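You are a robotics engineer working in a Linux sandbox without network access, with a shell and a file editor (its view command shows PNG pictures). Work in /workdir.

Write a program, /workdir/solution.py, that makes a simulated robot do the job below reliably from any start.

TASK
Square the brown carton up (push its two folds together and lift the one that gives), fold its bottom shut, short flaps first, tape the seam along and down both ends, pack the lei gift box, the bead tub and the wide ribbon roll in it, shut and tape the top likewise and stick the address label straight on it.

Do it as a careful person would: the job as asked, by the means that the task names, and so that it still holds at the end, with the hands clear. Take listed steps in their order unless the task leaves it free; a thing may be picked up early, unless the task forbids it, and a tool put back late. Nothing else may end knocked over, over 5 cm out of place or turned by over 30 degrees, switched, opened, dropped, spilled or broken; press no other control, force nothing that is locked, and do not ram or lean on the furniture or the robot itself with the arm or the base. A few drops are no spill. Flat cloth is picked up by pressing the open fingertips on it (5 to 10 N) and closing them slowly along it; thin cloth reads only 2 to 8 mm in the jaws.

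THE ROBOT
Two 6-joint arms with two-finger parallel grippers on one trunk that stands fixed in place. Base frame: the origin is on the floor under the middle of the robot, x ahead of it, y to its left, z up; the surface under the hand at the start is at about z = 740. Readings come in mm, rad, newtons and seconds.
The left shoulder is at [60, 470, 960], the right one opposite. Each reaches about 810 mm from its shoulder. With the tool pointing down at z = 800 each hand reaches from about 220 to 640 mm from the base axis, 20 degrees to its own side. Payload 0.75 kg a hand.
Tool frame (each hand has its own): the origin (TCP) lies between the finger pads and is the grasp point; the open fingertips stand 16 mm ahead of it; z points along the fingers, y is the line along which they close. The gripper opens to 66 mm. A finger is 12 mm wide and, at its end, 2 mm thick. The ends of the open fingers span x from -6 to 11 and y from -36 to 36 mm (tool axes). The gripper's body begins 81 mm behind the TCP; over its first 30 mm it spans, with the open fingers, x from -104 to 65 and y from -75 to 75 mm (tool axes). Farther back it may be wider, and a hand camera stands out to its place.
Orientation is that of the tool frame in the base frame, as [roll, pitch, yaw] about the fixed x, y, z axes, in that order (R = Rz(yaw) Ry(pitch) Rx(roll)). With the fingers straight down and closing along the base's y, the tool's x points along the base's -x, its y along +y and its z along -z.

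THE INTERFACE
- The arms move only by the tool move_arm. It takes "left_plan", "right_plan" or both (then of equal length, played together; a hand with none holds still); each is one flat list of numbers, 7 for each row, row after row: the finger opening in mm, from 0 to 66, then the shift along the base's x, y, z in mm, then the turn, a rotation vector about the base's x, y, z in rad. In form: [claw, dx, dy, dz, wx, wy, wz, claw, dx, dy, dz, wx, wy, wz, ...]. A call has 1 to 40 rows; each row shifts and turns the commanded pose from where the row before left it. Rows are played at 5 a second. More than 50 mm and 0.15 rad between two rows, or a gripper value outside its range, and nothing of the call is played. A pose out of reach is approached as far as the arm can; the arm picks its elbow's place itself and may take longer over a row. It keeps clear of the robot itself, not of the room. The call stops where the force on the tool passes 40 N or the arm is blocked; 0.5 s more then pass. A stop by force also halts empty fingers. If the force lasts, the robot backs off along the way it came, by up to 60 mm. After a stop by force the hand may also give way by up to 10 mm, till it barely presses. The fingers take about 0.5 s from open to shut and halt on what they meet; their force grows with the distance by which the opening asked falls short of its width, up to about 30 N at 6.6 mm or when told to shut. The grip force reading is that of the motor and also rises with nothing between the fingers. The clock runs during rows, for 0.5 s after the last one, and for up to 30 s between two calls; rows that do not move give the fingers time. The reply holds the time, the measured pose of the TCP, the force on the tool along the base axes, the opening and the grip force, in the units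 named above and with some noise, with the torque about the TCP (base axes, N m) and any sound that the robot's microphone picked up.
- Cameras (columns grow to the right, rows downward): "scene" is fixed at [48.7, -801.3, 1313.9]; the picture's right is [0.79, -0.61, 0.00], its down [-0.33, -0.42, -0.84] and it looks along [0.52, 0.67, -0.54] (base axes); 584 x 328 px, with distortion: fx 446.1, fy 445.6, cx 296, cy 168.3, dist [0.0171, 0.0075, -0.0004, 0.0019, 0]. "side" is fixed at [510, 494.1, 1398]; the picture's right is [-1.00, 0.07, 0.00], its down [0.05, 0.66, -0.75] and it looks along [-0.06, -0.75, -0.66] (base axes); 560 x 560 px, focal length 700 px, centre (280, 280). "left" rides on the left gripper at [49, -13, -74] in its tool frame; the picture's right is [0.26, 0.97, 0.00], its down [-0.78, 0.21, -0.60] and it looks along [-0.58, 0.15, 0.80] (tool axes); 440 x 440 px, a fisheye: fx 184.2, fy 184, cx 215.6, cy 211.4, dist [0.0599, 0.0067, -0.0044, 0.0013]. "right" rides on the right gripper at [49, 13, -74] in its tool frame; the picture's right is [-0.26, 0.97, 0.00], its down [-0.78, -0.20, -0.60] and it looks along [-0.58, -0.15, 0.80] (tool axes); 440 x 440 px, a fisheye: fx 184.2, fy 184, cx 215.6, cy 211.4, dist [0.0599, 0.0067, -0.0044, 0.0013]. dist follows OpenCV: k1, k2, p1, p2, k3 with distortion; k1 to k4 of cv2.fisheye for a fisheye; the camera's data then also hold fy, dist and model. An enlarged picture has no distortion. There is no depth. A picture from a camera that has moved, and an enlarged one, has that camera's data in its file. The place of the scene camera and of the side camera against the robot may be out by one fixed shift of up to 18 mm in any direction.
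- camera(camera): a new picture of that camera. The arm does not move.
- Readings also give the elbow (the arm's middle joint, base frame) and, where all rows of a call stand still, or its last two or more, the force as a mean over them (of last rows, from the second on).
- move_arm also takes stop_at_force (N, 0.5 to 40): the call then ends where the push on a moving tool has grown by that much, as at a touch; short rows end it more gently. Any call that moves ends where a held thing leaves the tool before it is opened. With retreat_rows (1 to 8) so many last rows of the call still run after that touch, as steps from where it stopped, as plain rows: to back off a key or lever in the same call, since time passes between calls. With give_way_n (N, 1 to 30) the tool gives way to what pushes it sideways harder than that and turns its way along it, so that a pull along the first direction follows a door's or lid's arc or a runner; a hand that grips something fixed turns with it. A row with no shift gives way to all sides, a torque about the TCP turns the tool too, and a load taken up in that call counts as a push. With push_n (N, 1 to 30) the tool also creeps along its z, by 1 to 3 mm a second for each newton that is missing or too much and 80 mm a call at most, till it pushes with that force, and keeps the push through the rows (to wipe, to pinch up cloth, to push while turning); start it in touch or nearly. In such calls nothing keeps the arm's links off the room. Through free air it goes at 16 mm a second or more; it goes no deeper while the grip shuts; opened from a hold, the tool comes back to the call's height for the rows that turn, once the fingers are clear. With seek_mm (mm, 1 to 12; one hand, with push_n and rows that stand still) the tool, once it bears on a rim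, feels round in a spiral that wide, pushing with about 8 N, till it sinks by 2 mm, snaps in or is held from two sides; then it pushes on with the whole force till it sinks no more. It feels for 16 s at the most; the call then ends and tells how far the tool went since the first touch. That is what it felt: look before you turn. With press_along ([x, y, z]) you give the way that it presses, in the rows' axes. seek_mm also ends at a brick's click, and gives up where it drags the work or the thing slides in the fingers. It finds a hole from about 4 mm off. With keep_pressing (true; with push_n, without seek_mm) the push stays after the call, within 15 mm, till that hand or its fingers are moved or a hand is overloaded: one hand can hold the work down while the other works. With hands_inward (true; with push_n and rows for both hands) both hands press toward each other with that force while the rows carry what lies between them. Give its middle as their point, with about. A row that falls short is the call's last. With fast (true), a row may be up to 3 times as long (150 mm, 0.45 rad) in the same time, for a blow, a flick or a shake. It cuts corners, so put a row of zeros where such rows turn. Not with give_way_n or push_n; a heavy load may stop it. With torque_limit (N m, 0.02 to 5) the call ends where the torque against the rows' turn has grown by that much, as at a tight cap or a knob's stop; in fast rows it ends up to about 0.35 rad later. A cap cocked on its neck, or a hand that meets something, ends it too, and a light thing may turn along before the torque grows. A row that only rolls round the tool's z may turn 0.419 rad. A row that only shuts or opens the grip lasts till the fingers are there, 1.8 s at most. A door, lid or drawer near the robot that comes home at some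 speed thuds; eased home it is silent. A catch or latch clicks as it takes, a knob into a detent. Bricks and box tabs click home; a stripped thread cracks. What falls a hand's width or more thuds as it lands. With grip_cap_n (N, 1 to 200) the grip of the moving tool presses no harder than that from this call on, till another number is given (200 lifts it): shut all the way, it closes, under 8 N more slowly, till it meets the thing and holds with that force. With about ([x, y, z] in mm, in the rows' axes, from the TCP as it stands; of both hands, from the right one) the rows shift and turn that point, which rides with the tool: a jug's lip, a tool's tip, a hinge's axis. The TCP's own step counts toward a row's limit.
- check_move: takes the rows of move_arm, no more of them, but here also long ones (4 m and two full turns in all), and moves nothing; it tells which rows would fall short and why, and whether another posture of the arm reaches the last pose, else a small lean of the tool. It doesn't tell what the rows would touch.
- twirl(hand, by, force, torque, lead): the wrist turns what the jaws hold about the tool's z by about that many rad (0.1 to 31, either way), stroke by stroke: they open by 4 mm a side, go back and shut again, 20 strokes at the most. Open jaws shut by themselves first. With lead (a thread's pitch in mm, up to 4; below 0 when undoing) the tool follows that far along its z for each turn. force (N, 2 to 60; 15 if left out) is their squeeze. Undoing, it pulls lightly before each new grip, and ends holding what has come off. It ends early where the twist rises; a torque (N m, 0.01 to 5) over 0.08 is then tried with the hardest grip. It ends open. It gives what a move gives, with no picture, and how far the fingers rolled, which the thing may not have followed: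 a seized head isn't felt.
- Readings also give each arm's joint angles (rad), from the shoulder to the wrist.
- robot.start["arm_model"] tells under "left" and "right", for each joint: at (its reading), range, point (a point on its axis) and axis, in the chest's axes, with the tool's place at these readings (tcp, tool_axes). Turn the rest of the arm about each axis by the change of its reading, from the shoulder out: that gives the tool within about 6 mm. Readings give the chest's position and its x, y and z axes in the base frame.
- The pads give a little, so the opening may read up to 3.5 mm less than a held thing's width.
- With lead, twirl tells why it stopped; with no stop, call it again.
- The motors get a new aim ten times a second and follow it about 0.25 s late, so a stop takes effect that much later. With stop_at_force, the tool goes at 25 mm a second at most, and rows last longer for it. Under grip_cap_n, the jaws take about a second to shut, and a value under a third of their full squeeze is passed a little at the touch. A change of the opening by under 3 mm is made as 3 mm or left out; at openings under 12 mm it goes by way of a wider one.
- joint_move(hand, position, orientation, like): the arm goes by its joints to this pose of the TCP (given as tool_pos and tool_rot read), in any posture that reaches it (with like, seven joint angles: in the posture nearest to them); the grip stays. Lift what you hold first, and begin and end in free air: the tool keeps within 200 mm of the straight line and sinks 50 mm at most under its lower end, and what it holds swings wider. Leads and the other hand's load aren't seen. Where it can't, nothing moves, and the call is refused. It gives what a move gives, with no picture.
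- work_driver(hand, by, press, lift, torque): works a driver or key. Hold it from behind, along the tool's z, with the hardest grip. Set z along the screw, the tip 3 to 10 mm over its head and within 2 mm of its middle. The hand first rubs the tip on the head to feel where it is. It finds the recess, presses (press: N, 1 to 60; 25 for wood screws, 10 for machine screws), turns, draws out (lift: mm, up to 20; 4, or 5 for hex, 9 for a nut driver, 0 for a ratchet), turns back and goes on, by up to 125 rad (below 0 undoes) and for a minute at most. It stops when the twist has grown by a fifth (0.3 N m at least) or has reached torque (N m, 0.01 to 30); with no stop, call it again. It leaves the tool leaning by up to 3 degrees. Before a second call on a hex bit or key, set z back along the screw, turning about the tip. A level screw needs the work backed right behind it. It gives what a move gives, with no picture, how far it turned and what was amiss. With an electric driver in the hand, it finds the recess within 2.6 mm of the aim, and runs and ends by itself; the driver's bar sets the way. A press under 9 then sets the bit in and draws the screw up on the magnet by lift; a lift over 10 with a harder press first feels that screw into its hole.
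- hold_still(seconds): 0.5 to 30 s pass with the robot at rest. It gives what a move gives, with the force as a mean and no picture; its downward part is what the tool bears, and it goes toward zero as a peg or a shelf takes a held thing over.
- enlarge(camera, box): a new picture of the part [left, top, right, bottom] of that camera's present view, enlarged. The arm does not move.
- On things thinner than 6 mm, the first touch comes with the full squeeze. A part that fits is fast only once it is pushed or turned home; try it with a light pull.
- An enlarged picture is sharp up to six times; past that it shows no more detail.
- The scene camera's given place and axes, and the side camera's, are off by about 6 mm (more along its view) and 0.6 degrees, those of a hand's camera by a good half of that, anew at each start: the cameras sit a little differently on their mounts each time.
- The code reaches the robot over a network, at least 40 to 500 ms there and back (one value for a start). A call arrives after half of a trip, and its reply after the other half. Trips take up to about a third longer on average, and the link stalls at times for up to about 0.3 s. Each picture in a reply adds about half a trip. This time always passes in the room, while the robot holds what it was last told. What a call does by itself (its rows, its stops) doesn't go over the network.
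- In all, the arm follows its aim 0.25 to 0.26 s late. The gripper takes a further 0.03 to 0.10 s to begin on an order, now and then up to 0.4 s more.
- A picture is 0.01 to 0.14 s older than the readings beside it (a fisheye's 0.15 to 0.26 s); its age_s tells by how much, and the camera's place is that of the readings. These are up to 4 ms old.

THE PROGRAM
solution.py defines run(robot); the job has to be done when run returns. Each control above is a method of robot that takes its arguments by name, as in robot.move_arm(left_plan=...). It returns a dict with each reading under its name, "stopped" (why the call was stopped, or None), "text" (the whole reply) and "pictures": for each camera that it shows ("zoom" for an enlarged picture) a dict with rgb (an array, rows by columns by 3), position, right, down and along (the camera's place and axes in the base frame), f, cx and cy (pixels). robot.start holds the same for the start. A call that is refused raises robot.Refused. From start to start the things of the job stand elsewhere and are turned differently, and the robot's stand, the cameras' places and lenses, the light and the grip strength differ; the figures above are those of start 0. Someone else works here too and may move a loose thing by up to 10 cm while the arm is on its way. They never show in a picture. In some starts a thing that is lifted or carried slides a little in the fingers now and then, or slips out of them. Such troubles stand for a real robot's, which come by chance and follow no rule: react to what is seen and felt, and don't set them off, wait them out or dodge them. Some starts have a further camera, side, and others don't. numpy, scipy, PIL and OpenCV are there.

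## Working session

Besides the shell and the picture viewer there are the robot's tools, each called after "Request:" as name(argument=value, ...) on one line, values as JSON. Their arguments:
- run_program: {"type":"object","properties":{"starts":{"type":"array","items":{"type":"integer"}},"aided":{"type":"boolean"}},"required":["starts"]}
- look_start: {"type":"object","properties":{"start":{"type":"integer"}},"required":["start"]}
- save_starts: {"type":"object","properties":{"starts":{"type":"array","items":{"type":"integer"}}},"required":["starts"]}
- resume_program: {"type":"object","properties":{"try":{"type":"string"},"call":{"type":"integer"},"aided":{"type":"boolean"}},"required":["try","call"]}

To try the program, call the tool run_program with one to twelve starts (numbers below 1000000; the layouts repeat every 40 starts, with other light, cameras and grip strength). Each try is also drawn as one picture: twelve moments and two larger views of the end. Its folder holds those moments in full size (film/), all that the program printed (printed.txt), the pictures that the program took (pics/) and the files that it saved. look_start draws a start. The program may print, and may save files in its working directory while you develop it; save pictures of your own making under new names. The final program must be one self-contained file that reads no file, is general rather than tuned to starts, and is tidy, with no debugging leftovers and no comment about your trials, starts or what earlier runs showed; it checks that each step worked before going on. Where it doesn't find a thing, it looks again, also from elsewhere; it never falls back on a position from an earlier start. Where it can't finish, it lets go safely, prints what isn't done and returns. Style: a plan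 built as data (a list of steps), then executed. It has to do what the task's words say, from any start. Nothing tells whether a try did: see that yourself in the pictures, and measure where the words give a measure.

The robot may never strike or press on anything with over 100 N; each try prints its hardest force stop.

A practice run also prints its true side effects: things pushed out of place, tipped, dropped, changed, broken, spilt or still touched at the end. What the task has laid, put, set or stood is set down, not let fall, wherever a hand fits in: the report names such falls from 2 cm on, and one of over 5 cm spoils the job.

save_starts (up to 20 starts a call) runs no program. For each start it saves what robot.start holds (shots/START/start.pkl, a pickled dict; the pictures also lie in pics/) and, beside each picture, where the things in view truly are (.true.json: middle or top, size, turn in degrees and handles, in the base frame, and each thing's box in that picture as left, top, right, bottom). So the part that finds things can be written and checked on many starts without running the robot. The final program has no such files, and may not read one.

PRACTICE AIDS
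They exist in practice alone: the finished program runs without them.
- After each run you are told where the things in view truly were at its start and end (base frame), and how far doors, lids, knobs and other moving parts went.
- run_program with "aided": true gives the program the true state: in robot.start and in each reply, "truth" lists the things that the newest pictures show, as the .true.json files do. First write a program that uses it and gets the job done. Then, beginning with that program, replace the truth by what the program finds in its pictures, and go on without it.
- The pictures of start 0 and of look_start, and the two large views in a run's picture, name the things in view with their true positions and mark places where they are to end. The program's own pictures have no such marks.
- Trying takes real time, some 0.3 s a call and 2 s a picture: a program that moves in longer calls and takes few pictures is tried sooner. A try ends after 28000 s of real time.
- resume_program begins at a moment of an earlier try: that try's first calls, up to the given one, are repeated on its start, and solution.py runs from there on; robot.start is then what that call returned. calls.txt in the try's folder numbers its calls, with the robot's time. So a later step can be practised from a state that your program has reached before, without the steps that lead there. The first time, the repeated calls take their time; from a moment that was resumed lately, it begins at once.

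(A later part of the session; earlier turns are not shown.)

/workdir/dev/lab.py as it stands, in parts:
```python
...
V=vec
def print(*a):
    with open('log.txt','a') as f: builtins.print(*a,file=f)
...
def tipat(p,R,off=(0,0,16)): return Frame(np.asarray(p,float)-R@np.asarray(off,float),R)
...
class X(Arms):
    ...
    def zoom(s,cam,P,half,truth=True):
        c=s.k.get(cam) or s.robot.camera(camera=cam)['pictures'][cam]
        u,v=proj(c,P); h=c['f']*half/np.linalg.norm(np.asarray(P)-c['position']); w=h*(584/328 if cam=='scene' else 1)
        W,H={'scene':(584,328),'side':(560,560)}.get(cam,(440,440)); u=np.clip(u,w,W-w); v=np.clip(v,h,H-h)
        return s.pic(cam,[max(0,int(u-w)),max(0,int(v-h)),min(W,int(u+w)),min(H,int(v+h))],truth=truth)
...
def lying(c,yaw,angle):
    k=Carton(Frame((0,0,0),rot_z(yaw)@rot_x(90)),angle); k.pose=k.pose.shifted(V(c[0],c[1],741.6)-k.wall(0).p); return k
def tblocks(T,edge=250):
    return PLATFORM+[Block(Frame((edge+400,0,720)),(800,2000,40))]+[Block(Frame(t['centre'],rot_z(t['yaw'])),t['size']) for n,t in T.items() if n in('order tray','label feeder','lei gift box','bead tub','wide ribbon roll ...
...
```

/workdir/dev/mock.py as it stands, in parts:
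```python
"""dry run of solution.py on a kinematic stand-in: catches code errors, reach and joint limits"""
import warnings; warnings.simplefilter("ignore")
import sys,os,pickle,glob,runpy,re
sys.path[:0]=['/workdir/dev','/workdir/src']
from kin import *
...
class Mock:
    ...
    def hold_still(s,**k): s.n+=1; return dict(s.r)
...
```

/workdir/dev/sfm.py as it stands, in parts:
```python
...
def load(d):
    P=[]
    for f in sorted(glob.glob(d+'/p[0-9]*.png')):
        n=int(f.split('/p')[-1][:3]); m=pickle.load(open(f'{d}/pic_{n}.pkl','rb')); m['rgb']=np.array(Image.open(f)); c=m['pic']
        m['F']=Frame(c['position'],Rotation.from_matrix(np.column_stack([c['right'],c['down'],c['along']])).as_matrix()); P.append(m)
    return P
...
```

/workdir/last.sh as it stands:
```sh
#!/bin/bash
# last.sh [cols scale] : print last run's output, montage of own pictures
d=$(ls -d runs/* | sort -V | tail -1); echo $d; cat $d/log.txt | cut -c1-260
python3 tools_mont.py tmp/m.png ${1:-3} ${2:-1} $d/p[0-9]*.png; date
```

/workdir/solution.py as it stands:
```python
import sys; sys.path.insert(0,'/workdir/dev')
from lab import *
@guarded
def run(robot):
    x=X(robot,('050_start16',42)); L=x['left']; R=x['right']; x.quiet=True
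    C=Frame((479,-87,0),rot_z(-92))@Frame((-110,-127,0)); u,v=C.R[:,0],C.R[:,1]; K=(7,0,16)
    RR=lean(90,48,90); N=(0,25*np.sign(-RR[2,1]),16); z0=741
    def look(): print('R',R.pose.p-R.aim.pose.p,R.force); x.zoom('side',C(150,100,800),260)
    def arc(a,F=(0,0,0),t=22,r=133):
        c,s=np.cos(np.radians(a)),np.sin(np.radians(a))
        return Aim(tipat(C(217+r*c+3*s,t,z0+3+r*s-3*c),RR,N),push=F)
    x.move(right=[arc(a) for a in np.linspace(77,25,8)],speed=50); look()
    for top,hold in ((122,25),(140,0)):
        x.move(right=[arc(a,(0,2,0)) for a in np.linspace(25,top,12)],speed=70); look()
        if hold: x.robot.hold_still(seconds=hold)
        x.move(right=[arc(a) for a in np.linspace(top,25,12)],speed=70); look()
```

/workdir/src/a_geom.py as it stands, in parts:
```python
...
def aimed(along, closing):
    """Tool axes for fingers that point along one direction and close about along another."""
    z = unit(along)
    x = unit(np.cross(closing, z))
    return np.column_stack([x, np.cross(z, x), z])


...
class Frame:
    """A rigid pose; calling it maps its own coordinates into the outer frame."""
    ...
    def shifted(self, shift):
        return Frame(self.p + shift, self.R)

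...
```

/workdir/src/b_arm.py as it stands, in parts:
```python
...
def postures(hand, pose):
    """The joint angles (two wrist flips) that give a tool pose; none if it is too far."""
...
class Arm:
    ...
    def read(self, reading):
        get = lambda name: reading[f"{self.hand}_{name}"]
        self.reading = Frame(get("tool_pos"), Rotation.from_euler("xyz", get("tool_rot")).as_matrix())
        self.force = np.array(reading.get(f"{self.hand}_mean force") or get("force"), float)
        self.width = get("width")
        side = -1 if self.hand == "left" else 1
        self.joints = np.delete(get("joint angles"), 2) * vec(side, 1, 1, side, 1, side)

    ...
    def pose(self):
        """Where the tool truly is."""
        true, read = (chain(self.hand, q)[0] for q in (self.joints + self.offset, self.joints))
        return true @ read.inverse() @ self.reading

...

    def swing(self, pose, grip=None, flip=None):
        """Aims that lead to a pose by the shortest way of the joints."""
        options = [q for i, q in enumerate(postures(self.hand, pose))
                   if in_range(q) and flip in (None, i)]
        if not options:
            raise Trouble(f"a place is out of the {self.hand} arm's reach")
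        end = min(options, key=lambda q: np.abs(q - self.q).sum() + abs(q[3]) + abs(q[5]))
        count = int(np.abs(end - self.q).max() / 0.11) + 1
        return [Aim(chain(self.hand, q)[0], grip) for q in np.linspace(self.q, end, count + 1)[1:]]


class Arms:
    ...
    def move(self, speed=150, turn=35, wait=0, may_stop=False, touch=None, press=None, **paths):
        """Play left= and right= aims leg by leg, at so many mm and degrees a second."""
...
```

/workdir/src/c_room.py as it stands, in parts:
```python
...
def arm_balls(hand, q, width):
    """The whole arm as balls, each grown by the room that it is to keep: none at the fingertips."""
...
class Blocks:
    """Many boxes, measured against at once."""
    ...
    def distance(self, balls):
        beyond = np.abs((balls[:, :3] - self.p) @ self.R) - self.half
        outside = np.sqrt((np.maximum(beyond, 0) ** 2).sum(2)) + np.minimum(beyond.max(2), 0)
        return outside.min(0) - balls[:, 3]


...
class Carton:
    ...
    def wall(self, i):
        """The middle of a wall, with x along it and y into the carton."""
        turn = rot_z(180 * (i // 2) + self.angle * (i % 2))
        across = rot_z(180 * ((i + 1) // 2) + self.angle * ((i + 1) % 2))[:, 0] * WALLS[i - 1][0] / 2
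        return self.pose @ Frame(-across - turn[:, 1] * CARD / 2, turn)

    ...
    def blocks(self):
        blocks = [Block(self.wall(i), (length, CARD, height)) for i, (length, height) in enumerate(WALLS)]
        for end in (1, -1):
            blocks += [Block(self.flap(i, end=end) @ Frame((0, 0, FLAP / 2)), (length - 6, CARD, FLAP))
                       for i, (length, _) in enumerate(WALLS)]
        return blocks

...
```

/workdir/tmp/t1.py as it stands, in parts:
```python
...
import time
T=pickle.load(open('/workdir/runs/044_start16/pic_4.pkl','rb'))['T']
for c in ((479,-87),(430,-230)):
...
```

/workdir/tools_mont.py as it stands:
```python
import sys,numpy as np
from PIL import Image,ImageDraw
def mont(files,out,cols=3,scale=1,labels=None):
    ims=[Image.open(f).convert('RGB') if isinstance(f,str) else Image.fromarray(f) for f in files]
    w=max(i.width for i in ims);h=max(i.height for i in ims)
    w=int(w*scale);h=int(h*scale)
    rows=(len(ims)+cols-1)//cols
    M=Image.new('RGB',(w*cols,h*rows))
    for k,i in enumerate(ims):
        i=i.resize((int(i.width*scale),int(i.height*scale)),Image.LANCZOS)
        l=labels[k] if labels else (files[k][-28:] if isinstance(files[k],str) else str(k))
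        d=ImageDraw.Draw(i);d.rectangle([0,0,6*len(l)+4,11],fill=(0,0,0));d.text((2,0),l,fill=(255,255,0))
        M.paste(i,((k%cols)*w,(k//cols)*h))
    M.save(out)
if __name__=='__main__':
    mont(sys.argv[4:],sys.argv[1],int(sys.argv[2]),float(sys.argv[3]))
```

Request:
resume_program(try="050_start16", call=42, aided=true)

```text
start 16: the program ran to its end; ended at 177 s after 11 calls; force stops 0; side effects: order carton front bottom is still touched; picture: runs/051_start16/film.png
truly, at the start (base frame, mm): brown carton middle [479.0, -87.0, 742.0], turned -92.0 degrees; lei gift box middle [495.0, 193.0, 763.0], turned -97.0 degrees; brown carton inside top [434.0, -86.0, 818.0], turned -92.0 degrees; bead tub middle [427.0, 246.0, 767.0], turned -99.0 degrees; wide ribbon roll middle [414.0, 165.0, 764.0], turned -109.0 degrees; address label middle [626.0, 151.0, 815.0], turned -99.0 degrees; order tray middle [455.0, 199.0, 746.0], turned -99.0 degrees; brown carton front bottom flap middle [390.0, -84.0, 742.0], turned to 0.0 degrees (shut 90.0, open 0.0); brown carton back bottom flap middle [386.0, -234.0, 751.0], turned to 0.0 degrees (shut 90.0, open 0.0); brown carton left bottom flap middle [395.0, -49.0, 748.0], turned to 0.0 degrees (shut 90.0, open 0.0); brown carton right bottom flap middle [388.0, -269.0, 744.0], turned to -0.0 degrees (shut 90.0, open 0.0); brown carton back wall middle [474.0, -237.0, 751.0], turned to 178.0 degrees (shut 90.0, open 0.0); brown carton left wall middle [480.0, -52.0, 748.0], turned to 2.0 degrees (shut 90.0, open 0.0); brown carton right wall middle [473.0, -272.0, 744.0], turned to 2.0 degrees (shut 90.0, open 0.0); label feeder middle [651.0, 146.0, 777.0], turned -99.0 degrees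; brown carton left top flap middle [565.0, -54.0, 748.0], turned to 0.0 degrees (shut 90.0, open 0.0)
truly, at the end (base frame, mm): brown carton middle [480.0, -87.0, 742.0], turned -92.0 degrees; lei gift box middle [495.0, 193.0, 763.0], turned -97.0 degrees; brown carton inside top [435.0, -86.0, 818.0], turned -92.0 degrees; bead tub middle [427.0, 246.0, 767.0], turned -99.0 degrees; wide ribbon roll middle [414.0, 165.0, 764.0], turned -109.0 degrees; address label middle [626.0, 151.0, 815.0], turned -99.0 degrees; brown carton front bottom flap middle [391.0, -84.0, 742.0], turned to -0.0 degrees (shut 90.0, open 0.0); brown carton right bottom flap middle [391.0, -201.0, 818.0], turned to 1.5 degrees (shut 90.0, open 0.0); brown carton left bottom flap middle [398.0, 21.0, 819.0], turned to 0.4 degrees (shut 90.0, open 0.0); brown carton back bottom flap middle [390.0, -97.0, 894.0], turned to 1.5 degrees (shut 90.0, open 0.0); brown carton right wall middle [476.0, -205.0, 818.0], turned to 85.1 degrees (shut 90.0, open 0.0); brown carton left wall middle [483.0, 18.0, 819.0], turned to 85.1 degrees (shut 90.0, open 0.0); brown carton back wall middle [479.0, -100.0, 895.0], turned to 94.9 degrees (shut 90.0, open 0.0); brown carton front top flap middle [568.0, -90.0, 743.0], turned to 1.3 degrees (shut 90.0, open 0.0); brown carton right top flap middle [560.0, -208.0, 818.0], turned to -0.1 degrees (shut 90.0, open 0.0); brown carton left top flap middle [568.0, 15.0, 819.0], turned to 1.3 degrees (shut 90.0, open 0.0)
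truly, parts that move: brown carton front bottom flap turns from 90 (shut) to 0 (open) degrees: 0 at the start, -4.4 to 0 on the way, -0 at the end; brown carton back bottom flap turns from 90 (shut) to 0 (open) degrees: 0 at the start, -1.3 to 2.6 on the way, 1.5 at the end; brown carton left bottom flap turns from 90 (shut) to 0 (open) degrees: 0 at the start, 0 to 0.5 on the way, 0.4 at the end; brown carton right bottom flap turns from 90 (shut) to 0 (open) degrees: -0 at the start, -0.3 to 8.3 on the way, 1.5 at the end; brown carton back wall turns from 90 (shut) to 0 (open) degrees: 178 at the start, 45 to 178 on the way, 94.9 at the end; brown carton left wall turns from 90 (shut) to 0 (open) degrees: 2 at the start, 2 to 135 on the way, 85.1 at the end; brown carton right wall turns from 90 (shut) to 0 (open) degrees: 2 at the start, 2 to 135 on the way, 85.1 at the end; brown carton left top flap turns from 90 (shut) to 0 (open) degrees: 0 at the start, 0 to 1.3 on the way, 1.3 at the end
```

```bash
cd /workdir && ./last.sh 5 0.45
```

```text
runs/051_start16
R [0.4 0.1 3.1] [-0.8 -0.7  2. ]
44 TRUTH Bb=2.6 wl=37.8 wr=37.8 carton[479, -87, 742] y-92 t0
R [-2.3  1.1  1.8] [-2.9 -3.5  1.3]
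46 TRUTH Br=3.3 wl=122 wr=122 carton[479, -87, 742] y-92 t0
R [-1.2  1.   2.9] [-0.2  0.3  1.1]
49 TRUTH wl=75.2 wr=75.2 carton[479, -87, 742] y-92 t0
R [ 1.4 -3.4 10.2] [-11.8 -16.9  18.3]
51 TRUTH Bf=-4.4 Br=8.3 Tf=1.9 wl=135 wr=135 carton[479, -87, 743] y-92 t2
R [-0.   0.4  2.1] [0.9 0.  1.9]
53 TRUTH wl=85.1 wr=85.1 carton[480, -87, 742] y-92 t0
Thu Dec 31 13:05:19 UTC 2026
```

```bash
cd /workdir && tail -12 runs/051_start16/calls.txt | tr '\n' ';'; python3 - <<'E'
s=open('solution.py').read()
s=s.replace("'050_start16',42","'050_start16',30")
s=s[:s.index("    x.move(right=[arc(a) for a in np.linspace(77")]+'''    lo=15
    for top,hold in ((130,5),(130,10),(130,20),(130,30),(130,30)):
        x.move(right=[arc(a,(0,2,0)) for a in np.linspace(lo,top,12)],speed=130); look()
        if hold: x.robot.hold_still(seconds=hold)
        lo=30
        x.move(right=[arc(a) for a in np.linspace(top,lo,12)],speed=130); look()
    x.robot.hold_still(seconds=30); look()
'''
open('solution.py','w').write(s)
E
python3 dev/mock.py 16
```

```text
42 124.3 s enlarge;43 128.1 s move_arm;44 128.3 s enlarge;45 133.8 s move_arm;46 134.0 s enlarge;47 159.9 s hold_still;48 165.2 s move_arm;49 165.4 s enlarge;50 170.9 s move_arm;51 171.1 s enlarge;52 176.8 s move_arm;53 177.0 s enlarge;mock ok
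```

Request:
resume_program(try="050_start16", call=30, aided=true)

```text
start 16: the program ran to its end; ended at 224 s after 27 calls; force stops 0; side effects: order carton front bottom is still touched; picture: runs/052_start16/film.png
truly, at the start (base frame, mm): brown carton middle [479.0, -87.0, 742.0], turned -92.0 degrees; lei gift box middle [495.0, 193.0, 763.0], turned -97.0 degrees; brown carton inside top [434.0, -86.0, 818.0], turned -92.0 degrees; bead tub middle [427.0, 246.0, 767.0], turned -99.0 degrees; wide ribbon roll middle [414.0, 165.0, 764.0], turned -109.0 degrees; address label middle [626.0, 151.0, 815.0], turned -99.0 degrees; order tray middle [455.0, 199.0, 746.0], turned -99.0 degrees; brown carton front bottom flap middle [390.0, -84.0, 742.0], turned to 0.0 degrees (shut 90.0, open 0.0); brown carton back bottom flap middle [386.0, -234.0, 751.0], turned to 0.0 degrees (shut 90.0, open 0.0); brown carton left bottom flap middle [395.0, -49.0, 748.0], turned to 0.0 degrees (shut 90.0, open 0.0); brown carton right bottom flap middle [388.0, -269.0, 744.0], turned to -0.0 degrees (shut 90.0, open 0.0); brown carton back wall middle [474.0, -237.0, 751.0], turned to 178.0 degrees (shut 90.0, open 0.0); brown carton left wall middle [480.0, -52.0, 748.0], turned to 2.0 degrees (shut 90.0, open 0.0); brown carton right wall middle [473.0, -272.0, 744.0], turned to 2.0 degrees (shut 90.0, open 0.0); label feeder middle [651.0, 146.0, 777.0], turned -99.0 degrees; brown carton left top flap middle [565.0, -54.0, 748.0], turned to 0.0 degrees (shut 90.0, open 0.0)
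truly, at the end (base frame, mm): brown carton middle [480.0, -87.0, 742.0], turned -92.0 degrees; lei gift box middle [495.0, 193.0, 763.0], turned -97.0 degrees; brown carton inside top [435.0, -86.0, 818.0], turned -92.0 degrees; bead tub middle [427.0, 246.0, 767.0], turned -99.0 degrees; wide ribbon roll middle [414.0, 165.0, 764.0], turned -109.0 degrees; address label middle [626.0, 151.0, 815.0], turned -99.0 degrees; brown carton front bottom flap middle [391.0, -84.0, 742.0], turned to -0.0 degrees (shut 90.0, open 0.0); brown carton right bottom flap middle [391.0, -200.0, 818.0], turned to 1.5 degrees (shut 90.0, open 0.0); brown carton left bottom flap middle [398.0, 22.0, 819.0], turned to 0.4 degrees (shut 90.0, open 0.0); brown carton back bottom flap middle [390.0, -94.0, 896.0], turned to -1.2 degrees (shut 90.0, open 0.0); brown carton right wall middle [476.0, -204.0, 818.0], turned to 86.1 degrees (shut 90.0, open 0.0); brown carton left wall middle [483.0, 20.0, 819.0], turned to 86.1 degrees (shut 90.0, open 0.0); brown carton back wall middle [479.0, -97.0, 895.0], turned to 93.9 degrees (shut 90.0, open 0.0); brown carton front top flap middle [568.0, -90.0, 742.0], turned to 1.0 degrees (shut 90.0, open 0.0); brown carton right top flap middle [560.0, -207.0, 818.0], turned to -0.1 degrees (shut 90.0, open 0.0); brown carton left top flap middle [568.0, 17.0, 819.0], turned to -0.0 degrees (shut 90.0, open 0.0)
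truly, parts that move: brown carton front bottom flap turns from 90 (shut) to 0 (open) degrees: 0 at the start, -2.8 to 0 on the way, -0 at the end; brown carton back bottom flap turns from 90 (shut) to 0 (open) degrees: 0 at the start, -1.3 to 0 on the way, -1.2 at the end; brown carton left bottom flap turns from 90 (shut) to 0 (open) degrees: 0 at the start, 0 to 0.5 on the way, 0.4 at the end; brown carton right bottom flap turns from 90 (shut) to 0 (open) degrees: -0 at the start, -0 to 4.7 on the way, 1.5 at the end; brown carton back wall turns from 90 (shut) to 0 (open) degrees: 178 at the start, 49 to 178 on the way, 93.9 at the end; brown carton left wall turns from 90 (shut) to 0 (open) degrees: 2 at the start, 2 to 131 on the way, 86.1 at the end; brown carton right wall turns from 90 (shut) to 0 (open) degrees: 2 at the start, 2 to 131 on the way, 86.1 at the end; brown carton left top flap turns from 90 (shut) to 0 (open) degrees: 0 at the start, 0 to 0 on the way, -0 at the end
```

```bash
cd /workdir && ./last.sh 5 0.45; tail -30 runs/052_start16/calls.txt | cut -c1-13| tr '\n' ';'
```

```text
runs/052_start16
R [-1.  -0.2  2. ] [-3.4 -3.5  1.3]
32 TRUTH Br=4.7 wl=129 wr=129 carton[479, -87, 742] y-92 t0
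R [ 0.4 -0.1  2.9] [ 1.1 -0.6  0.3]
35 TRUTH wl=81.5 wr=81.5 carton[479, -87, 742] y-92 t0
R [-2.1  1.1  1.8] [-3.2 -2.6  0.8]
37 TRUTH Br=2.5 wl=130 wr=130 carton[479, -87, 742] y-92 t0
R [0.6 0.4 3.3] [0.5 0.  1.8]
40 TRUTH wl=85.4 wr=85.4 carton[479, -87, 742] y-92 t0
R [-1.8  0.2  2.7] [-2.2 -3.2  1. ]
42 TRUTH Br=2.2 wl=130 wr=130 carton[479, -87, 742] y-92 t0
R [0.1 0.6 2.9] [ 0.5 -0.2  0.8]
45 TRUTH wl=85.9 wr=85.9 carton[479, -87, 742] y-92 t0
R [-2.2  1.   2.2] [-2.9 -2.9  1.5]
47 TRUTH Br=2.4 wl=130 wr=130 carton[479, -87, 742] y-92 t0
R [ 0.7 -0.   3.5] [ 0.7 -0.3  1.2]
50 TRUTH wl=86.2 wr=86.2 carton[479, -87, 742] y-92 t0
R [-2.4  0.7  1.5] [-3.  -3.2  1.4]
52 TRUTH Br=2.4 wl=130 wr=130 carton[479, -87, 742] y-92 t0
R [0.6 0.1 3.1] [ 1.2 -0.2  1.9]
55 TRUTH wl=86.2 wr=86.2 carton[479, -87, 742] y-92 t0
R [0.6 0.1 3.1] [ 1.2 -0.2  1.9]
57 TRUTH wl=86.1 wr=86.1 carton[480, -87, 742] y-92 t0
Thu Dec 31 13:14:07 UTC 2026
28 57.5 s mov;29 59.0 s mov;30 59.1 s enl;31 62.3 s mov;32 62.5 s enl;33 68.4 s hol;34 71.6 s mov;35 71.7 s enl;36 75.0 s mov;37 75.2 s enl;38 86.2 s hol;39 89.4 s mov;40 89.6 s enl;41 92.9 s mov;42 93.1 s enl;43 114.0 s ho;44 117.1 s mo;45 117.3 s en;46 120.6 s mo;47 120.8 s en;48 151.7 s ho;49 154.9 s mo;50 155.1 s en;51 158.4 s mo;52 158.5 s en;53 189.4 s ho;54 192.6 s mo;55 192.8 s en;56 223.7 s ho;57 223.9 s en;
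```

```bash
cd /workdir
cat >> dev/lab.py <<'E'
def chk(name,h,aims,B,w):
    m=(99,0,0); qs=[]
    for i,a in enumerate(aims):
        P=a if isinstance(a,Frame) else a.pose; Q=postures(h,P)
        if not Q: builtins.print(name,h,'REACH',i); return
        d=(B[i] if isinstance(B,list) else B).distance(arm_balls(h,Q[0],w)); m=min(m,(round(float(d.min()),1),i,int(d.argmin()))); qs.append(np.degrees(Q[0]))
    if os.getcwd()=='/tmp/mock': builtins.print(name,h,m,np.min(qs,0).astype(int),np.max(qs,0).astype(int))
def corner(R,toward,w=0): return max([(a,b,16) for a in(-3,7) for b in(-2-w/2,2+w/2)],key=lambda k:R@k@np.asarray(toward,float))
import os
E
cat > solution.py <<'E'
import sys; sys.path.insert(0,'/workdir/dev')
from lab import *
@guarded
def run(robot):
    x=X(robot,('052_start16',57)); L=x['left']; R=x['right']; x.quiet=True
    TB=tblocks(pickle.load(open('/workdir/runs/044_start16/pic_4.pkl','rb'))['T'])
    def look(): print('L',L.pose.p-L.aim.pose.p,L.force,'R',R.pose.p-R.aim.pose.p,R.force); x.zoom('side',(440,-90,880),260)
    k=lying((480,-87),-92,86); ax=k.pose.R[:,0]; TIP=(2,0,16)
    x.move(left=[L.aim.pose.shifted(V(-25,0,15)),L.aim.pose.shifted(V(-25,60,200))],right=R.aim.pose.shifted(V(0,-20,60)))
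    def clamp(k,a,out=0,F=0):
        r={}
        for h,i in (('left',3),('right',1)):
            W=k.wall(i); n=k.pose.R[:,0]*(1 if i==3 else -1); z=n*np.cos(np.radians(a))-k.pose.R[:,1]*np.sin(np.radians(a))
            r[h]=Aim(tipat(W(0,-1.6,0)-n*(out+2),aimed(z,k.pose.R[:,2]*(-1 if i==3 else 1)),TIP),60,n*F)
        return r
    a=clamp(k,30,20); assert a['left'].pose.R[2,0]<0 and a['right'].pose.R[2,0]<0
    x.move(**{h:x[h].swing(a[h].pose.shifted(130*UP),60) for h in HANDS}); x.move(**a,speed=100); x.move(**clamp(k,30),speed=25); x.move(**clamp(k,30,0,5),wait=2); look()
    ks=[replace(k,pose=Frame(V(480-50*u,k.pose.p[1],z),rot(-ax*np.pi/2*u)@k.pose.R)) for u,z in [(u,910) for u in np.linspace(0,1,10)]+[(1,880),(1,866)]]
    P=[clamp(kk,a,0,5) for kk,a in zip(ks,list(np.linspace(30,-15,10))+[-15,-15])]
    for h in HANDS: chk('turn',h,[a[h]]+[p[h] for p in P],[Blocks(TB+kk.blocks()) for kk in [k]+ks],60)
    x.move(**{h:[p[h] for p in P[:6]] for h in HANDS},speed=60,turn=25); look()
    x.move(**{h:[p[h] for p in P[6:]] for h in HANDS},speed=60,turn=25); look()
    k=ks[-1]; x.move(**clamp(k,-15)); x.move(**clamp(k,-15,25),speed=50); look(); x.k['k']=k; print([k.wall(i).p for i in range(4)])
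E
python3 dev/mock.py 16
```

```text
call 59 left {'sing'} [-28.  34.  78. 108. -56. -81.]
turn left (-2.6, 12, 35) [ -35   38   76 -134   51   65] [-28  47 106 -71  71 118]
turn right (3.6, 1, 16) [   6   25  101   72   60 -136] [ 10  38 128 116  85 -71]
mock ok
```

```bash
cd /workdir && sed -i 's/def swing(self, pose, grip=None, flip=None)/def swing(self, pose, grip=None, flip=0)/' src/b_arm.py && python3 dev/mock.py 16
```

```text
turn left (-2.6, 12, 35) [ -35   38   76 -134   51   65] [-28  47 106 -71  71 118]
turn right (3.6, 1, 16) [   6   25  101   72   60 -136] [ 10  38 128 116  85 -71]
mock ok
```

Request:
resume_program(try="052_start16", call=57, aided=true)

```text
start 16: the program ran to its end; ended at 248 s after 11 calls; force stops 1, the hardest at 40 N; side effects: order carton left bottom is still touched; picture: runs/053_start16/film.png
truly, at the start (base frame, mm): brown carton middle [479.0, -87.0, 742.0], turned -92.0 degrees; lei gift box middle [495.0, 193.0, 763.0], turned -97.0 degrees; brown carton inside top [434.0, -86.0, 818.0], turned -92.0 degrees; bead tub middle [427.0, 246.0, 767.0], turned -99.0 degrees; wide ribbon roll middle [414.0, 165.0, 764.0], turned -109.0 degrees; address label middle [626.0, 151.0, 815.0], turned -99.0 degrees; order tray middle [455.0, 199.0, 746.0], turned -99.0 degrees; brown carton front bottom flap middle [390.0, -84.0, 742.0], turned to 0.0 degrees (shut 90.0, open 0.0); brown carton back bottom flap middle [386.0, -234.0, 751.0], turned to 0.0 degrees (shut 90.0, open 0.0); brown carton left bottom flap middle [395.0, -49.0, 748.0], turned to 0.0 degrees (shut 90.0, open 0.0); brown carton right bottom flap middle [388.0, -269.0, 744.0], turned to -0.0 degrees (shut 90.0,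 open 0.0); brown carton back wall middle [474.0, -237.0, 751.0], turned to 178.0 degrees (shut 90.0, open 0.0); brown carton left wall middle [480.0, -52.0, 748.0], turned to 2.0 degrees (shut 90.0, open 0.0); brown carton right wall middle [473.0, -272.0, 744.0], turned to 2.0 degrees (shut 90.0, open 0.0); label feeder middle [651.0, 146.0, 777.0], turned -99.0 degrees; brown carton left top flap middle [565.0, -54.0, 748.0], turned to 0.0 degrees (shut 90.0, open 0.0)
truly, at the end (base frame, mm): brown carton middle [476.0, 5.0, 742.0], turned -93.0 degrees; lei gift box middle [495.0, 211.0, 763.0], turned -92.0 degrees; brown carton inside top [432.0, 7.0, 819.0], turned -93.0 degrees; bead tub middle [424.0, 259.0, 767.0], turned -94.0 degrees; wide ribbon roll middle [418.0, 177.0, 764.0], turned -104.0 degrees; address label middle [632.0, 161.0, 815.0], turned -102.0 degrees; brown carton left bottom flap middle [395.0, 64.0, 794.0], turned to 1.6 degrees (shut 90.0, open 0.0); brown carton left wall middle [479.0, 60.0, 795.0], turned to 41.2 degrees (shut 90.0, open 0.0); brown carton right bottom flap middle [381.0, -157.0, 792.0], turned to 1.3 degrees (shut 90.0, open 0.0); brown carton right wall middle [466.0, -163.0, 792.0], turned to 41.2 degrees (shut 90.0, open 0.0); brown carton back bottom flap middle [381.0, -102.0, 844.0], turned to 0.6 degrees (shut 90.0, open 0.0); brown carton back wall middle [469.0, -108.0, 844.0], turned to 138.8 degrees (shut 90.0, open 0.0); brown carton front bottom flap middle [388.0, 10.0, 742.0], turned to 0.2 degrees (shut 90.0, open 0.0); brown carton right top flap middle [551.0, -168.0, 792.0], turned to -0.1 degrees (shut 90.0, open 0.0); brown carton left top flap middle [564.0, 53.0, 794.0], turned to 2.6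 degrees (shut 90.0, open 0.0); brown carton back top flap middle [558.0, -113.0, 844.0], turned to 0.5 degrees (shut 90.0, open 0.0)
truly, parts that move: brown carton front bottom flap turns from 90 (shut) to 0 (open) degrees: 0 at the start, -1.2 to 0.2 on the way, 0.2 at the end; brown carton back bottom flap turns from 90 (shut) to 0 (open) degrees: 0 at the start, -1.3 to 0.6 on the way, 0.6 at the end; brown carton left bottom flap turns from 90 (shut) to 0 (open) degrees: 0 at the start, 0 to 1.6 on the way, 1.6 at the end; brown carton right bottom flap turns from 90 (shut) to 0 (open) degrees: -0 at the start, -0 to 4.7 on the way, 1.3 at the end; brown carton back wall turns from 90 (shut) to 0 (open) degrees: 178 at the start, 49 to 178 on the way, 138.8 at the end; brown carton left wall turns from 90 (shut) to 0 (open) degrees: 2 at the start, 2 to 131 on the way, 41.2 at the end; brown carton right wall turns from 90 (shut) to 0 (open) degrees: 2 at the start, 2 to 131 on the way, 41.2 at the end; brown carton left top flap turns from 90 (shut) to 0 (open) degrees: 0 at the start, 0 to 2.7 on the way, 2.6 at the end
```

```bash
cd /workdir && ./last.sh 4 0.55
```

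```text
runs/053_start16
L [-13.5 -11.5   1.5] [-1.9  4.1  0.6] R [-6.5  9.2  3.3] [-1.8 -2.9  0.6]
63 TRUTH wl=55.8 wr=55.8 carton[481, -80, 771] y-91 t15
L [-13.3 -12.3   5.7] [1.5 0.7 1.7] R [-6.1 11.   3.1] [ 0.4 -0.3  1. ]
65 TRUTH wl=63.4 wr=63.4 carton[472, -21, 742] y-88 t0
TROUBLE a move ended early: stopped in row 17 (right hand): the force on the tool passed its limit at 40 N (the readin
67 TRUTH Bl=1.6 Tl=2.7 wl=41.1 wr=41.1 carton[476, 5, 742] y-93 t0
ENDED a move ended early: stopped in row 17 (right hand): the force on the tool passed its limit at 40 N (
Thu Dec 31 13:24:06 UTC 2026
```

View /workdir/tmp/m.png

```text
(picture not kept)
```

```bash
cd /workdir && ls runs/053_start16/film/ && tail -12 runs/053_start16/calls.txt | cut -c1-16 | tr '\n' ';' && python3 tools_mont.py tmp/m.png 3 0.8 $(ls runs/053_start16/film/* | sed -n 3,8p)
```

```text
00_59s.png
01_68s.png
02_75s.png
03_86s.png
04_93s.png
05_114s.png
06_152s.png
07_189s.png
08_224s.png
09_237s.png
10_248s.png
11_248s.png
57 223.9 s enlar;58 226.9 s move_;59 231.8 s move_;60 233.9 s move_;61 235.4 s move_;62 236.9 s move_;63 237.1 s enlar;64 242.6 s move_;65 242.8 s enlar;66 247.2 s move_;67 247.4 s camer;68 247.8 s camer;
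```

View /workdir/tmp/m.png

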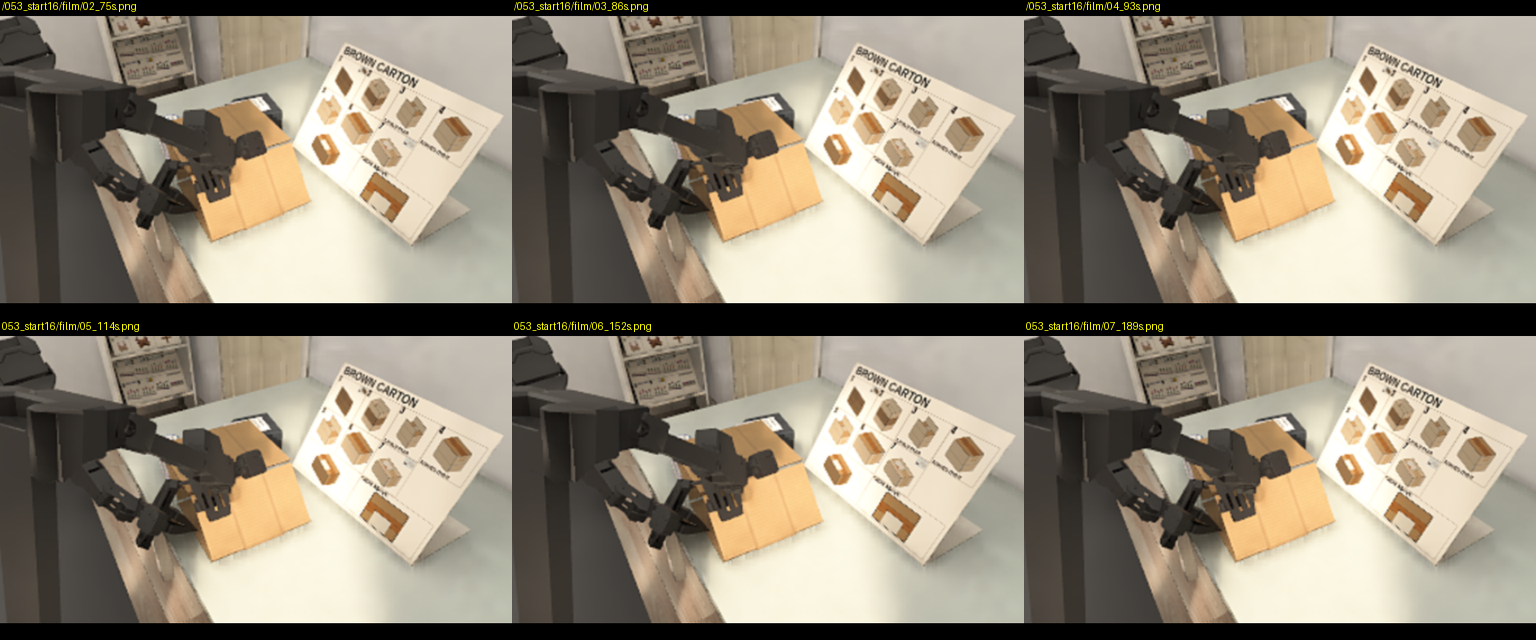

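```bash
cd /workdir && python3 - <<'E'
s=open('solution.py').read()
s=s[:s.index("    x.move(**{h:x[h].swing(a[h]")]+'''    look()
    x.move(**{h:x[h].swing(a[h].pose.shifted(130*UP),60) for h in HANDS}); look(); x.move(**a,speed=100); look(); x.move(**clamp(k,30),speed=25); look()
    for F in (1.5,3,5): x.move(**clamp(k,30,0,F),wait=2); look()
    x.pic('scene')
'''
open('solution.py','w').write(s)
E
python3 dev/mock.py 16
```

```text
mock ok
```

Request:
resume_program(try="052_start16", call=57, aided=true)

```text
start 16: the program ran to its end; ended at 243 s after 15 calls; force stops 0; side effects: order carton right is still touched; order carton left is still touched; picture: runs/054_start16/film.png
truly, at the start (base frame, mm): brown carton middle [479.0, -87.0, 742.0], turned -92.0 degrees; lei gift box middle [495.0, 193.0, 763.0], turned -97.0 degrees; brown carton inside top [434.0, -86.0, 818.0], turned -92.0 degrees; bead tub middle [427.0, 246.0, 767.0], turned -99.0 degrees; wide ribbon roll middle [414.0, 165.0, 764.0], turned -109.0 degrees; address label middle [626.0, 151.0, 815.0], turned -99.0 degrees; order tray middle [455.0, 199.0, 746.0], turned -99.0 degrees; brown carton front bottom flap middle [390.0, -84.0, 742.0], turned to 0.0 degrees (shut 90.0, open 0.0); brown carton back bottom flap middle [386.0, -234.0, 751.0], turned to 0.0 degrees (shut 90.0, open 0.0); brown carton left bottom flap middle [395.0, -49.0, 748.0], turned to 0.0 degrees (shut 90.0, open 0.0); brown carton right bottom flap middle [388.0, -269.0, 744.0], turned to -0.0 degrees (shut 90.0, open 0.0); brown carton back wall middle [474.0, -237.0, 751.0], turned to 178.0 degrees (shut 90.0, open 0.0); brown carton left wall middle [480.0, -52.0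, 748.0], turned to 2.0 degrees (shut 90.0, open 0.0); brown carton right wall middle [473.0, -272.0, 744.0], turned to 2.0 degrees (shut 90.0, open 0.0); label feeder middle [651.0, 146.0, 777.0], turned -99.0 degrees; brown carton left top flap middle [565.0, -54.0, 748.0], turned to 0.0 degrees (shut 90.0, open 0.0)
truly, at the end (base frame, mm): brown carton middle [481.0, -79.0, 770.0], turned -91.0 degrees; lei gift box middle [495.0, 193.0, 763.0], turned -97.0 degrees; brown carton inside top [437.0, -58.0, 844.0], turned -91.0 degrees; bead tub middle [427.0, 246.0, 767.0], turned -99.0 degrees; wide ribbon roll middle [414.0, 165.0, 764.0], turned -109.0 degrees; address label middle [626.0, 151.0, 815.0], turned -99.0 degrees; brown carton left wall middle [483.0, 4.0, 815.0], turned to 55.0 degrees (shut 90.0, open 0.0); brown carton right wall middle [478.0, -212.0, 870.0], turned to 55.0 degrees (shut 90.0, open 0.0); brown carton left bottom flap middle [398.0, 6.0, 815.0], turned to 0.4 degrees (shut 90.0, open 0.0); brown carton right bottom flap middle [393.0, -209.0, 871.0], turned to 1.4 degrees (shut 90.0, open 0.0); brown carton left top flap middle [568.0, 2.0, 815.0], turned to -0.0 degrees (shut 90.0, open 0.0); brown carton right top flap middle [563.0, -214.0, 870.0], turned to -0.1 degrees (shut 90.0, open 0.0); brown carton back wall middle [480.0, -129.0, 915.0], turned to 125.0 degrees (shut 90.0, open 0.0); brown carton front bottom flap middle [392.0, -77.0, 770.0], turned to -0.0 degrees (shut 90.0, open 0.0); brown carton back bottom flap middle [391.0, -126.0, 916.0], turned to -1.2 degrees (shut 90.0, open 0.0); brown carton front top flap middle [570.0, -81.0, 771.0], turned to 1.0 degrees (shut 90.0, open 0.0)
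truly, parts that move: brown carton front bottom flap turns from 90 (shut) to 0 (open) degrees: 0 at the start, 0 to 0 on the way, -0 at the end; brown carton back bottom flap turns from 90 (shut) to 0 (open) degrees: 0 at the start, -1.2 to 0 on the way, -1.2 at the end; brown carton left bottom flap turns from 90 (shut) to 0 (open) degrees: 0 at the start, 0 to 0.4 on the way, 0.4 at the end; brown carton right bottom flap turns from 90 (shut) to 0 (open) degrees: -0 at the start, -0 to 1.5 on the way, 1.4 at the end; brown carton back wall turns from 90 (shut) to 0 (open) degrees: 178 at the start, 93.9 to 178 on the way, 125 at the end; brown carton left wall turns from 90 (shut) to 0 (open) degrees: 2 at the start, 2 to 86.1 on the way, 55 at the end; brown carton right wall turns from 90 (shut) to 0 (open) degrees: 2 at the start, 2 to 86.1 on the way, 55 at the end; brown carton left top flap turns from 90 (shut) to 0 (open) degrees: 0 at the start, 0 to 0 on the way, -0 at the end
```

```bash
cd /workdir && ./last.sh 4 0.55
```

```text
runs/054_start16
L [ 1.5 -2.3  3.9] [ 1.2 -4.2 -1.5] R [-0.6 -0.8  1.8] [ 0.7  0.8 -2.5]
59 TRUTH wl=86.1 wr=86.1 carton[479, -87, 742] y-92 t0
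L [-2.4  0.9 -2. ] [-3.9  1.4  0.3] R [-0.  -1.4  1.7] [-2.7 -0.3  0.6]
61 TRUTH wl=86.1 wr=86.1 carton[479, -87, 742] y-92 t0
L [-3.   0.3 -0.4] [-3.5  2.2  1.9] R [ 0.4 -1.2  2.6] [-0.9 -0.2  0.7]
63 TRUTH wl=86.1 wr=86.1 carton[479, -87, 742] y-92 t0
L [-1.3  2.6 -1. ] [-4.2  3.4  2.4] R [ 0.2 -2.6  1.4] [-2.6 -1.1  1.3]
65 TRUTH wl=84.2 wr=84.2 carton[479, -87, 742] y-92 t0
L [ 0.2  1.9 -0.6] [-3.4  5.3  1.6] R [ 0.7 -2.6  1.2] [-2.9 -3.5  1.3]
67 TRUTH wl=84.1 wr=84.1 carton[479, -87, 742] y-92 t0
L [ 0.5  1.8 -0.4] [-2.5  6.3  1.4] R [ 0.6 -2.5  1.6] [-1.9 -4.7  0.5]
69 TRUTH wl=83.5 wr=83.5 carton[479, -87, 743] y-92 t0
L [-14.2 -11.3   0.8] [-2.6  3.7  1. ] R [-6.3  9.2  3.2] [-2.7 -2.9  0.3]
71 TRUTH wl=55.1 wr=55 carton[481, -79, 770] y-91 t15
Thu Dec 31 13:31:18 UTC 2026
```

View /workdir/tmp/m.png

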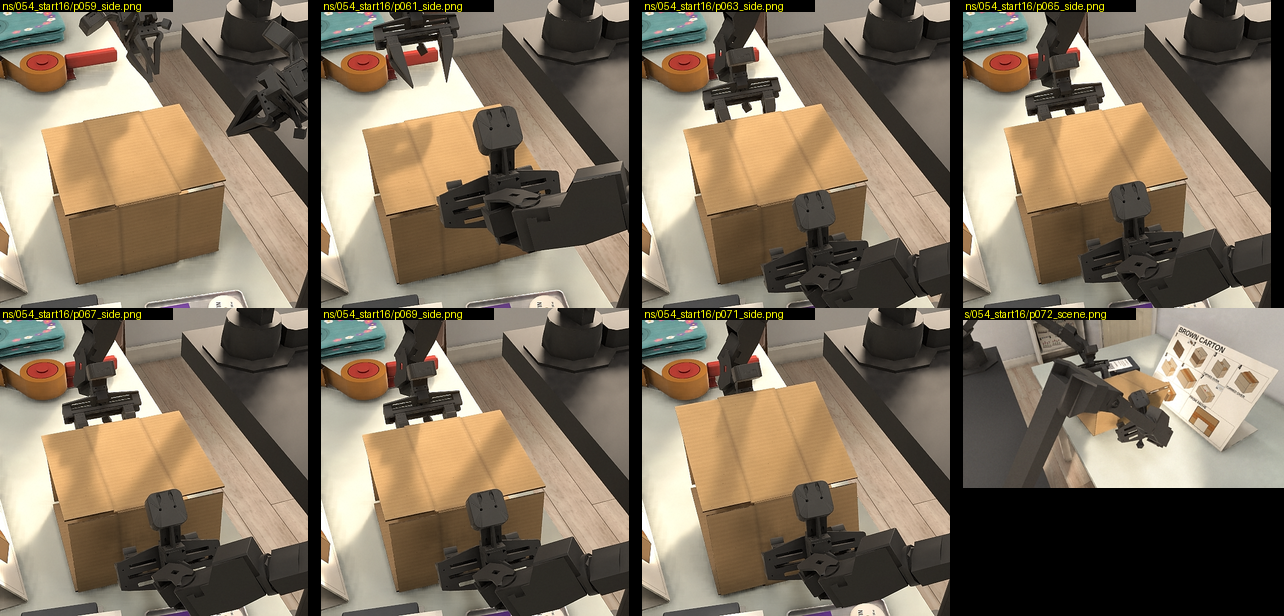

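```bash
cd /workdir && python3 - <<'E'
s=open('solution.py').read()
s=s.replace("'052_start16',57","'054_start16',69")
s=s.replace("    x.move(left=[L.aim.pose.shifted(V(-25,0,15)),L.aim.pose.shifted(V(-25,60,200))],right=R.aim.pose.shifted(V(0,-20,60)))\n","")
s=s[:s.index("    a=clamp(k,30,20)")]+'''    up=lambda z: replace(k,pose=k.pose.shifted(z*UP))
    x.move(**clamp(up(25),30,0,3),speed=30); look(); x.robot.hold_still(seconds=3); look()
    x.move(**clamp(k,30,0,3),speed=30); x.move(**clamp(k,30,8)); look()
    x.move(**clamp(up(20),0,8)); x.move(**clamp(up(20),0),speed=20); x.move(**clamp(up(20),0,0,3)); look()
    x.move(**clamp(up(45),0,0,3),speed=30); look(); x.move(**clamp(up(45),0,0,5),wait=3); look(); x.move(**clamp(up(45),0,0,8),wait=3); look()
'''
open('solution.py','w').write(s)
E
python3 dev/mock.py 16
```

```text
mock ok
```

Request:
resume_program(try="054_start16", call=69, aided=true)

```text
start 16: the program ran to its end; ended at 260 s after 17 calls; force stops 0; side effects: order carton right is still touched; order carton left is still touched; picture: runs/055_start16/film.png
truly, at the start (base frame, mm): brown carton middle [479.0, -87.0, 742.0], turned -92.0 degrees; lei gift box middle [495.0, 193.0, 763.0], turned -97.0 degrees; brown carton inside top [434.0, -86.0, 818.0], turned -92.0 degrees; bead tub middle [427.0, 246.0, 767.0], turned -99.0 degrees; wide ribbon roll middle [414.0, 165.0, 764.0], turned -109.0 degrees; address label middle [626.0, 151.0, 815.0], turned -99.0 degrees; order tray middle [455.0, 199.0, 746.0], turned -99.0 degrees; brown carton front bottom flap middle [390.0, -84.0, 742.0], turned to 0.0 degrees (shut 90.0, open 0.0); brown carton back bottom flap middle [386.0, -234.0, 751.0],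 turned to 0.0 degrees (shut 90.0, open 0.0); brown carton left bottom flap middle [395.0, -49.0, 748.0], turned to 0.0 degrees (shut 90.0, open 0.0); brown carton right bottom flap middle [388.0, -269.0, 744.0], turned to -0.0 degrees (shut 90.0, open 0.0); brown carton back wall middle [474.0, -237.0, 751.0], turned to 178.0 degrees (shut 90.0, open 0.0); brown carton left wall middle [480.0, -52.0, 748.0], turned to 2.0 degrees (shut 90.0, open 0.0); brown carton right wall middle [473.0, -272.0, 744.0], turned to 2.0 degrees (shut 90.0, open 0.0); label feeder middle [651.0, 146.0, 777.0], turned -99.0 degrees; brown carton left top flap middle [565.0, -54.0, 748.0], turned to 0.0 degrees (shut 90.0, open 0.0)
truly, at the end (base frame, mm): brown carton middle [482.0, -95.0, 762.0], turned -92.0 degrees; lei gift box middle [495.0, 193.0, 763.0], turned -97.0 degrees; bead tub middle [427.0, 246.0, 767.0], turned -99.0 degrees; wide ribbon roll middle [414.0, 165.0, 764.0], turned -109.0 degrees; address label middle [626.0, 151.0, 815.0], turned -99.0 degrees; brown carton left wall middle [485.0, 17.0, 838.0], turned to 89.6 degrees (shut 90.0, open 0.0); brown carton right wall middle [476.0, -207.0, 839.0], turned to 89.6 degrees (shut 90.0, open 0.0); brown carton left bottom flap middle [400.0, 20.0, 836.0], turned to 0.4 degrees (shut 90.0, open 0.0); brown carton right bottom flap middle [391.0, -202.0, 836.0], turned to 1.4 degrees (shut 90.0, open 0.0); brown carton right top flap middle [561.0, -210.0, 840.0], turned to -0.1 degrees (shut 90.0, open 0.0); brown carton left top flap middle [569.0, 14.0, 840.0], turned to -0.0 degrees (shut 90.0, open 0.0); brown carton back wall middle [478.0, -95.0, 915.0], turned to 90.4 degrees (shut 90.0, open 0.0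); brown carton back bottom flap middle [390.0, -91.0, 914.0], turned to -1.1 degrees (shut 90.0, open 0.0); brown carton back top flap middle [567.0, -98.0, 917.0], turned to 0.5 degrees (shut 90.0, open 0.0); brown carton front bottom flap middle [393.0, -91.0, 759.0], turned to 0.0 degrees (shut 90.0, open 0.0); brown carton front top flap middle [571.0, -98.0, 764.0], turned to 1.0 degrees (shut 90.0, open 0.0)
truly, parts that move: brown carton front bottom flap turns from 90 (shut) to 0 (open) degrees: 0 at the start, 0 to 0 on the way, 0 at the end; brown carton back bottom flap turns from 90 (shut) to 0 (open) degrees: 0 at the start, -1.2 to 0 on the way, -1.1 at the end; brown carton left bottom flap turns from 90 (shut) to 0 (open) degrees: 0 at the start, 0 to 0.4 on the way, 0.4 at the end; brown carton right bottom flap turns from 90 (shut) to 0 (open) degrees: -0 at the start, -0 to 1.5 on the way, 1.4 at the end; brown carton back wall turns from 90 (shut) to 0 (open) degrees: 178 at the start, 90.4 to 178 on the way, 90.4 at the end; brown carton left wall turns from 90 (shut) to 0 (open) degrees: 2 at the start, 2 to 89.6 on the way, 89.6 at the end; brown carton right wall turns from 90 (shut) to 0 (open) degrees: 2 at the start, 2 to 89.6 on the way, 89.6 at the end; brown carton left top flap turns from 90 (shut) to 0 (open) degrees: 0 at the start, 0 to 0 on the way, -0 at the end
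```

```bash
cd /workdir && ./last.sh 4 0.55
```

```text
runs/055_start16
L [1.4 1.2 1.5] [ 4.   1.5 -2.6] R [ 0.5 -2.7  0. ] [ 3.2 -2.9 -3.2]
71 TRUTH wl=82.7 wr=82.7 carton[479, -85, 745] y-92 t2
L [1.4 1.2 1.5] [ 4.   1.5 -2.6] R [ 0.5 -2.7  0. ] [ 3.2 -2.9 -3.2]
73 TRUTH wl=82.7 wr=82.7 carton[479, -85, 745] y-92 t2
L [-1.3 -1.1  1.1] [ 4.  -2.4 -1.9] R [ 1.1 -0.7  1.7] [ 2.2  0.8 -0.8]
76 TRUTH wl=72 wr=72 carton[481, -72, 742] y-92 t0
L [ 0.1  1.  -0.6] [-1.6  4.2  3. ] R [ 2.6 -3.1  1.3] [-1.2 -4.9  1.8]
80 TRUTH wl=75.1 wr=75.1 carton[483, -71, 742] y-92 t0
L [-1.   0.6 -2.1] [ 5.4  1.3 -5.8] R [ 1.6 -0.9  1. ] [ 3.8 -3.2 -3.7]
82 TRUTH wl=87 wr=87 carton[483, -90, 762] y-92 t1
L [-2.6  0.6 -2.8] [ 2.9  4.5 -3.7] R [ 0.3 -0.9  1. ] [ 1.9 -5.3 -3.1]
84 TRUTH wl=89.6 wr=89.6 carton[482, -94, 761] y-92 t1
L [-2.2  0.5 -2.7] [ 3.5  7.1 -4. ] R [ 0.5 -0.9  1.5] [ 0.3 -8.2 -2.4]
86 TRUTH wl=89.6 wr=89.6 carton[482, -95, 762] y-92 t1
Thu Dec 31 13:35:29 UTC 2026
```

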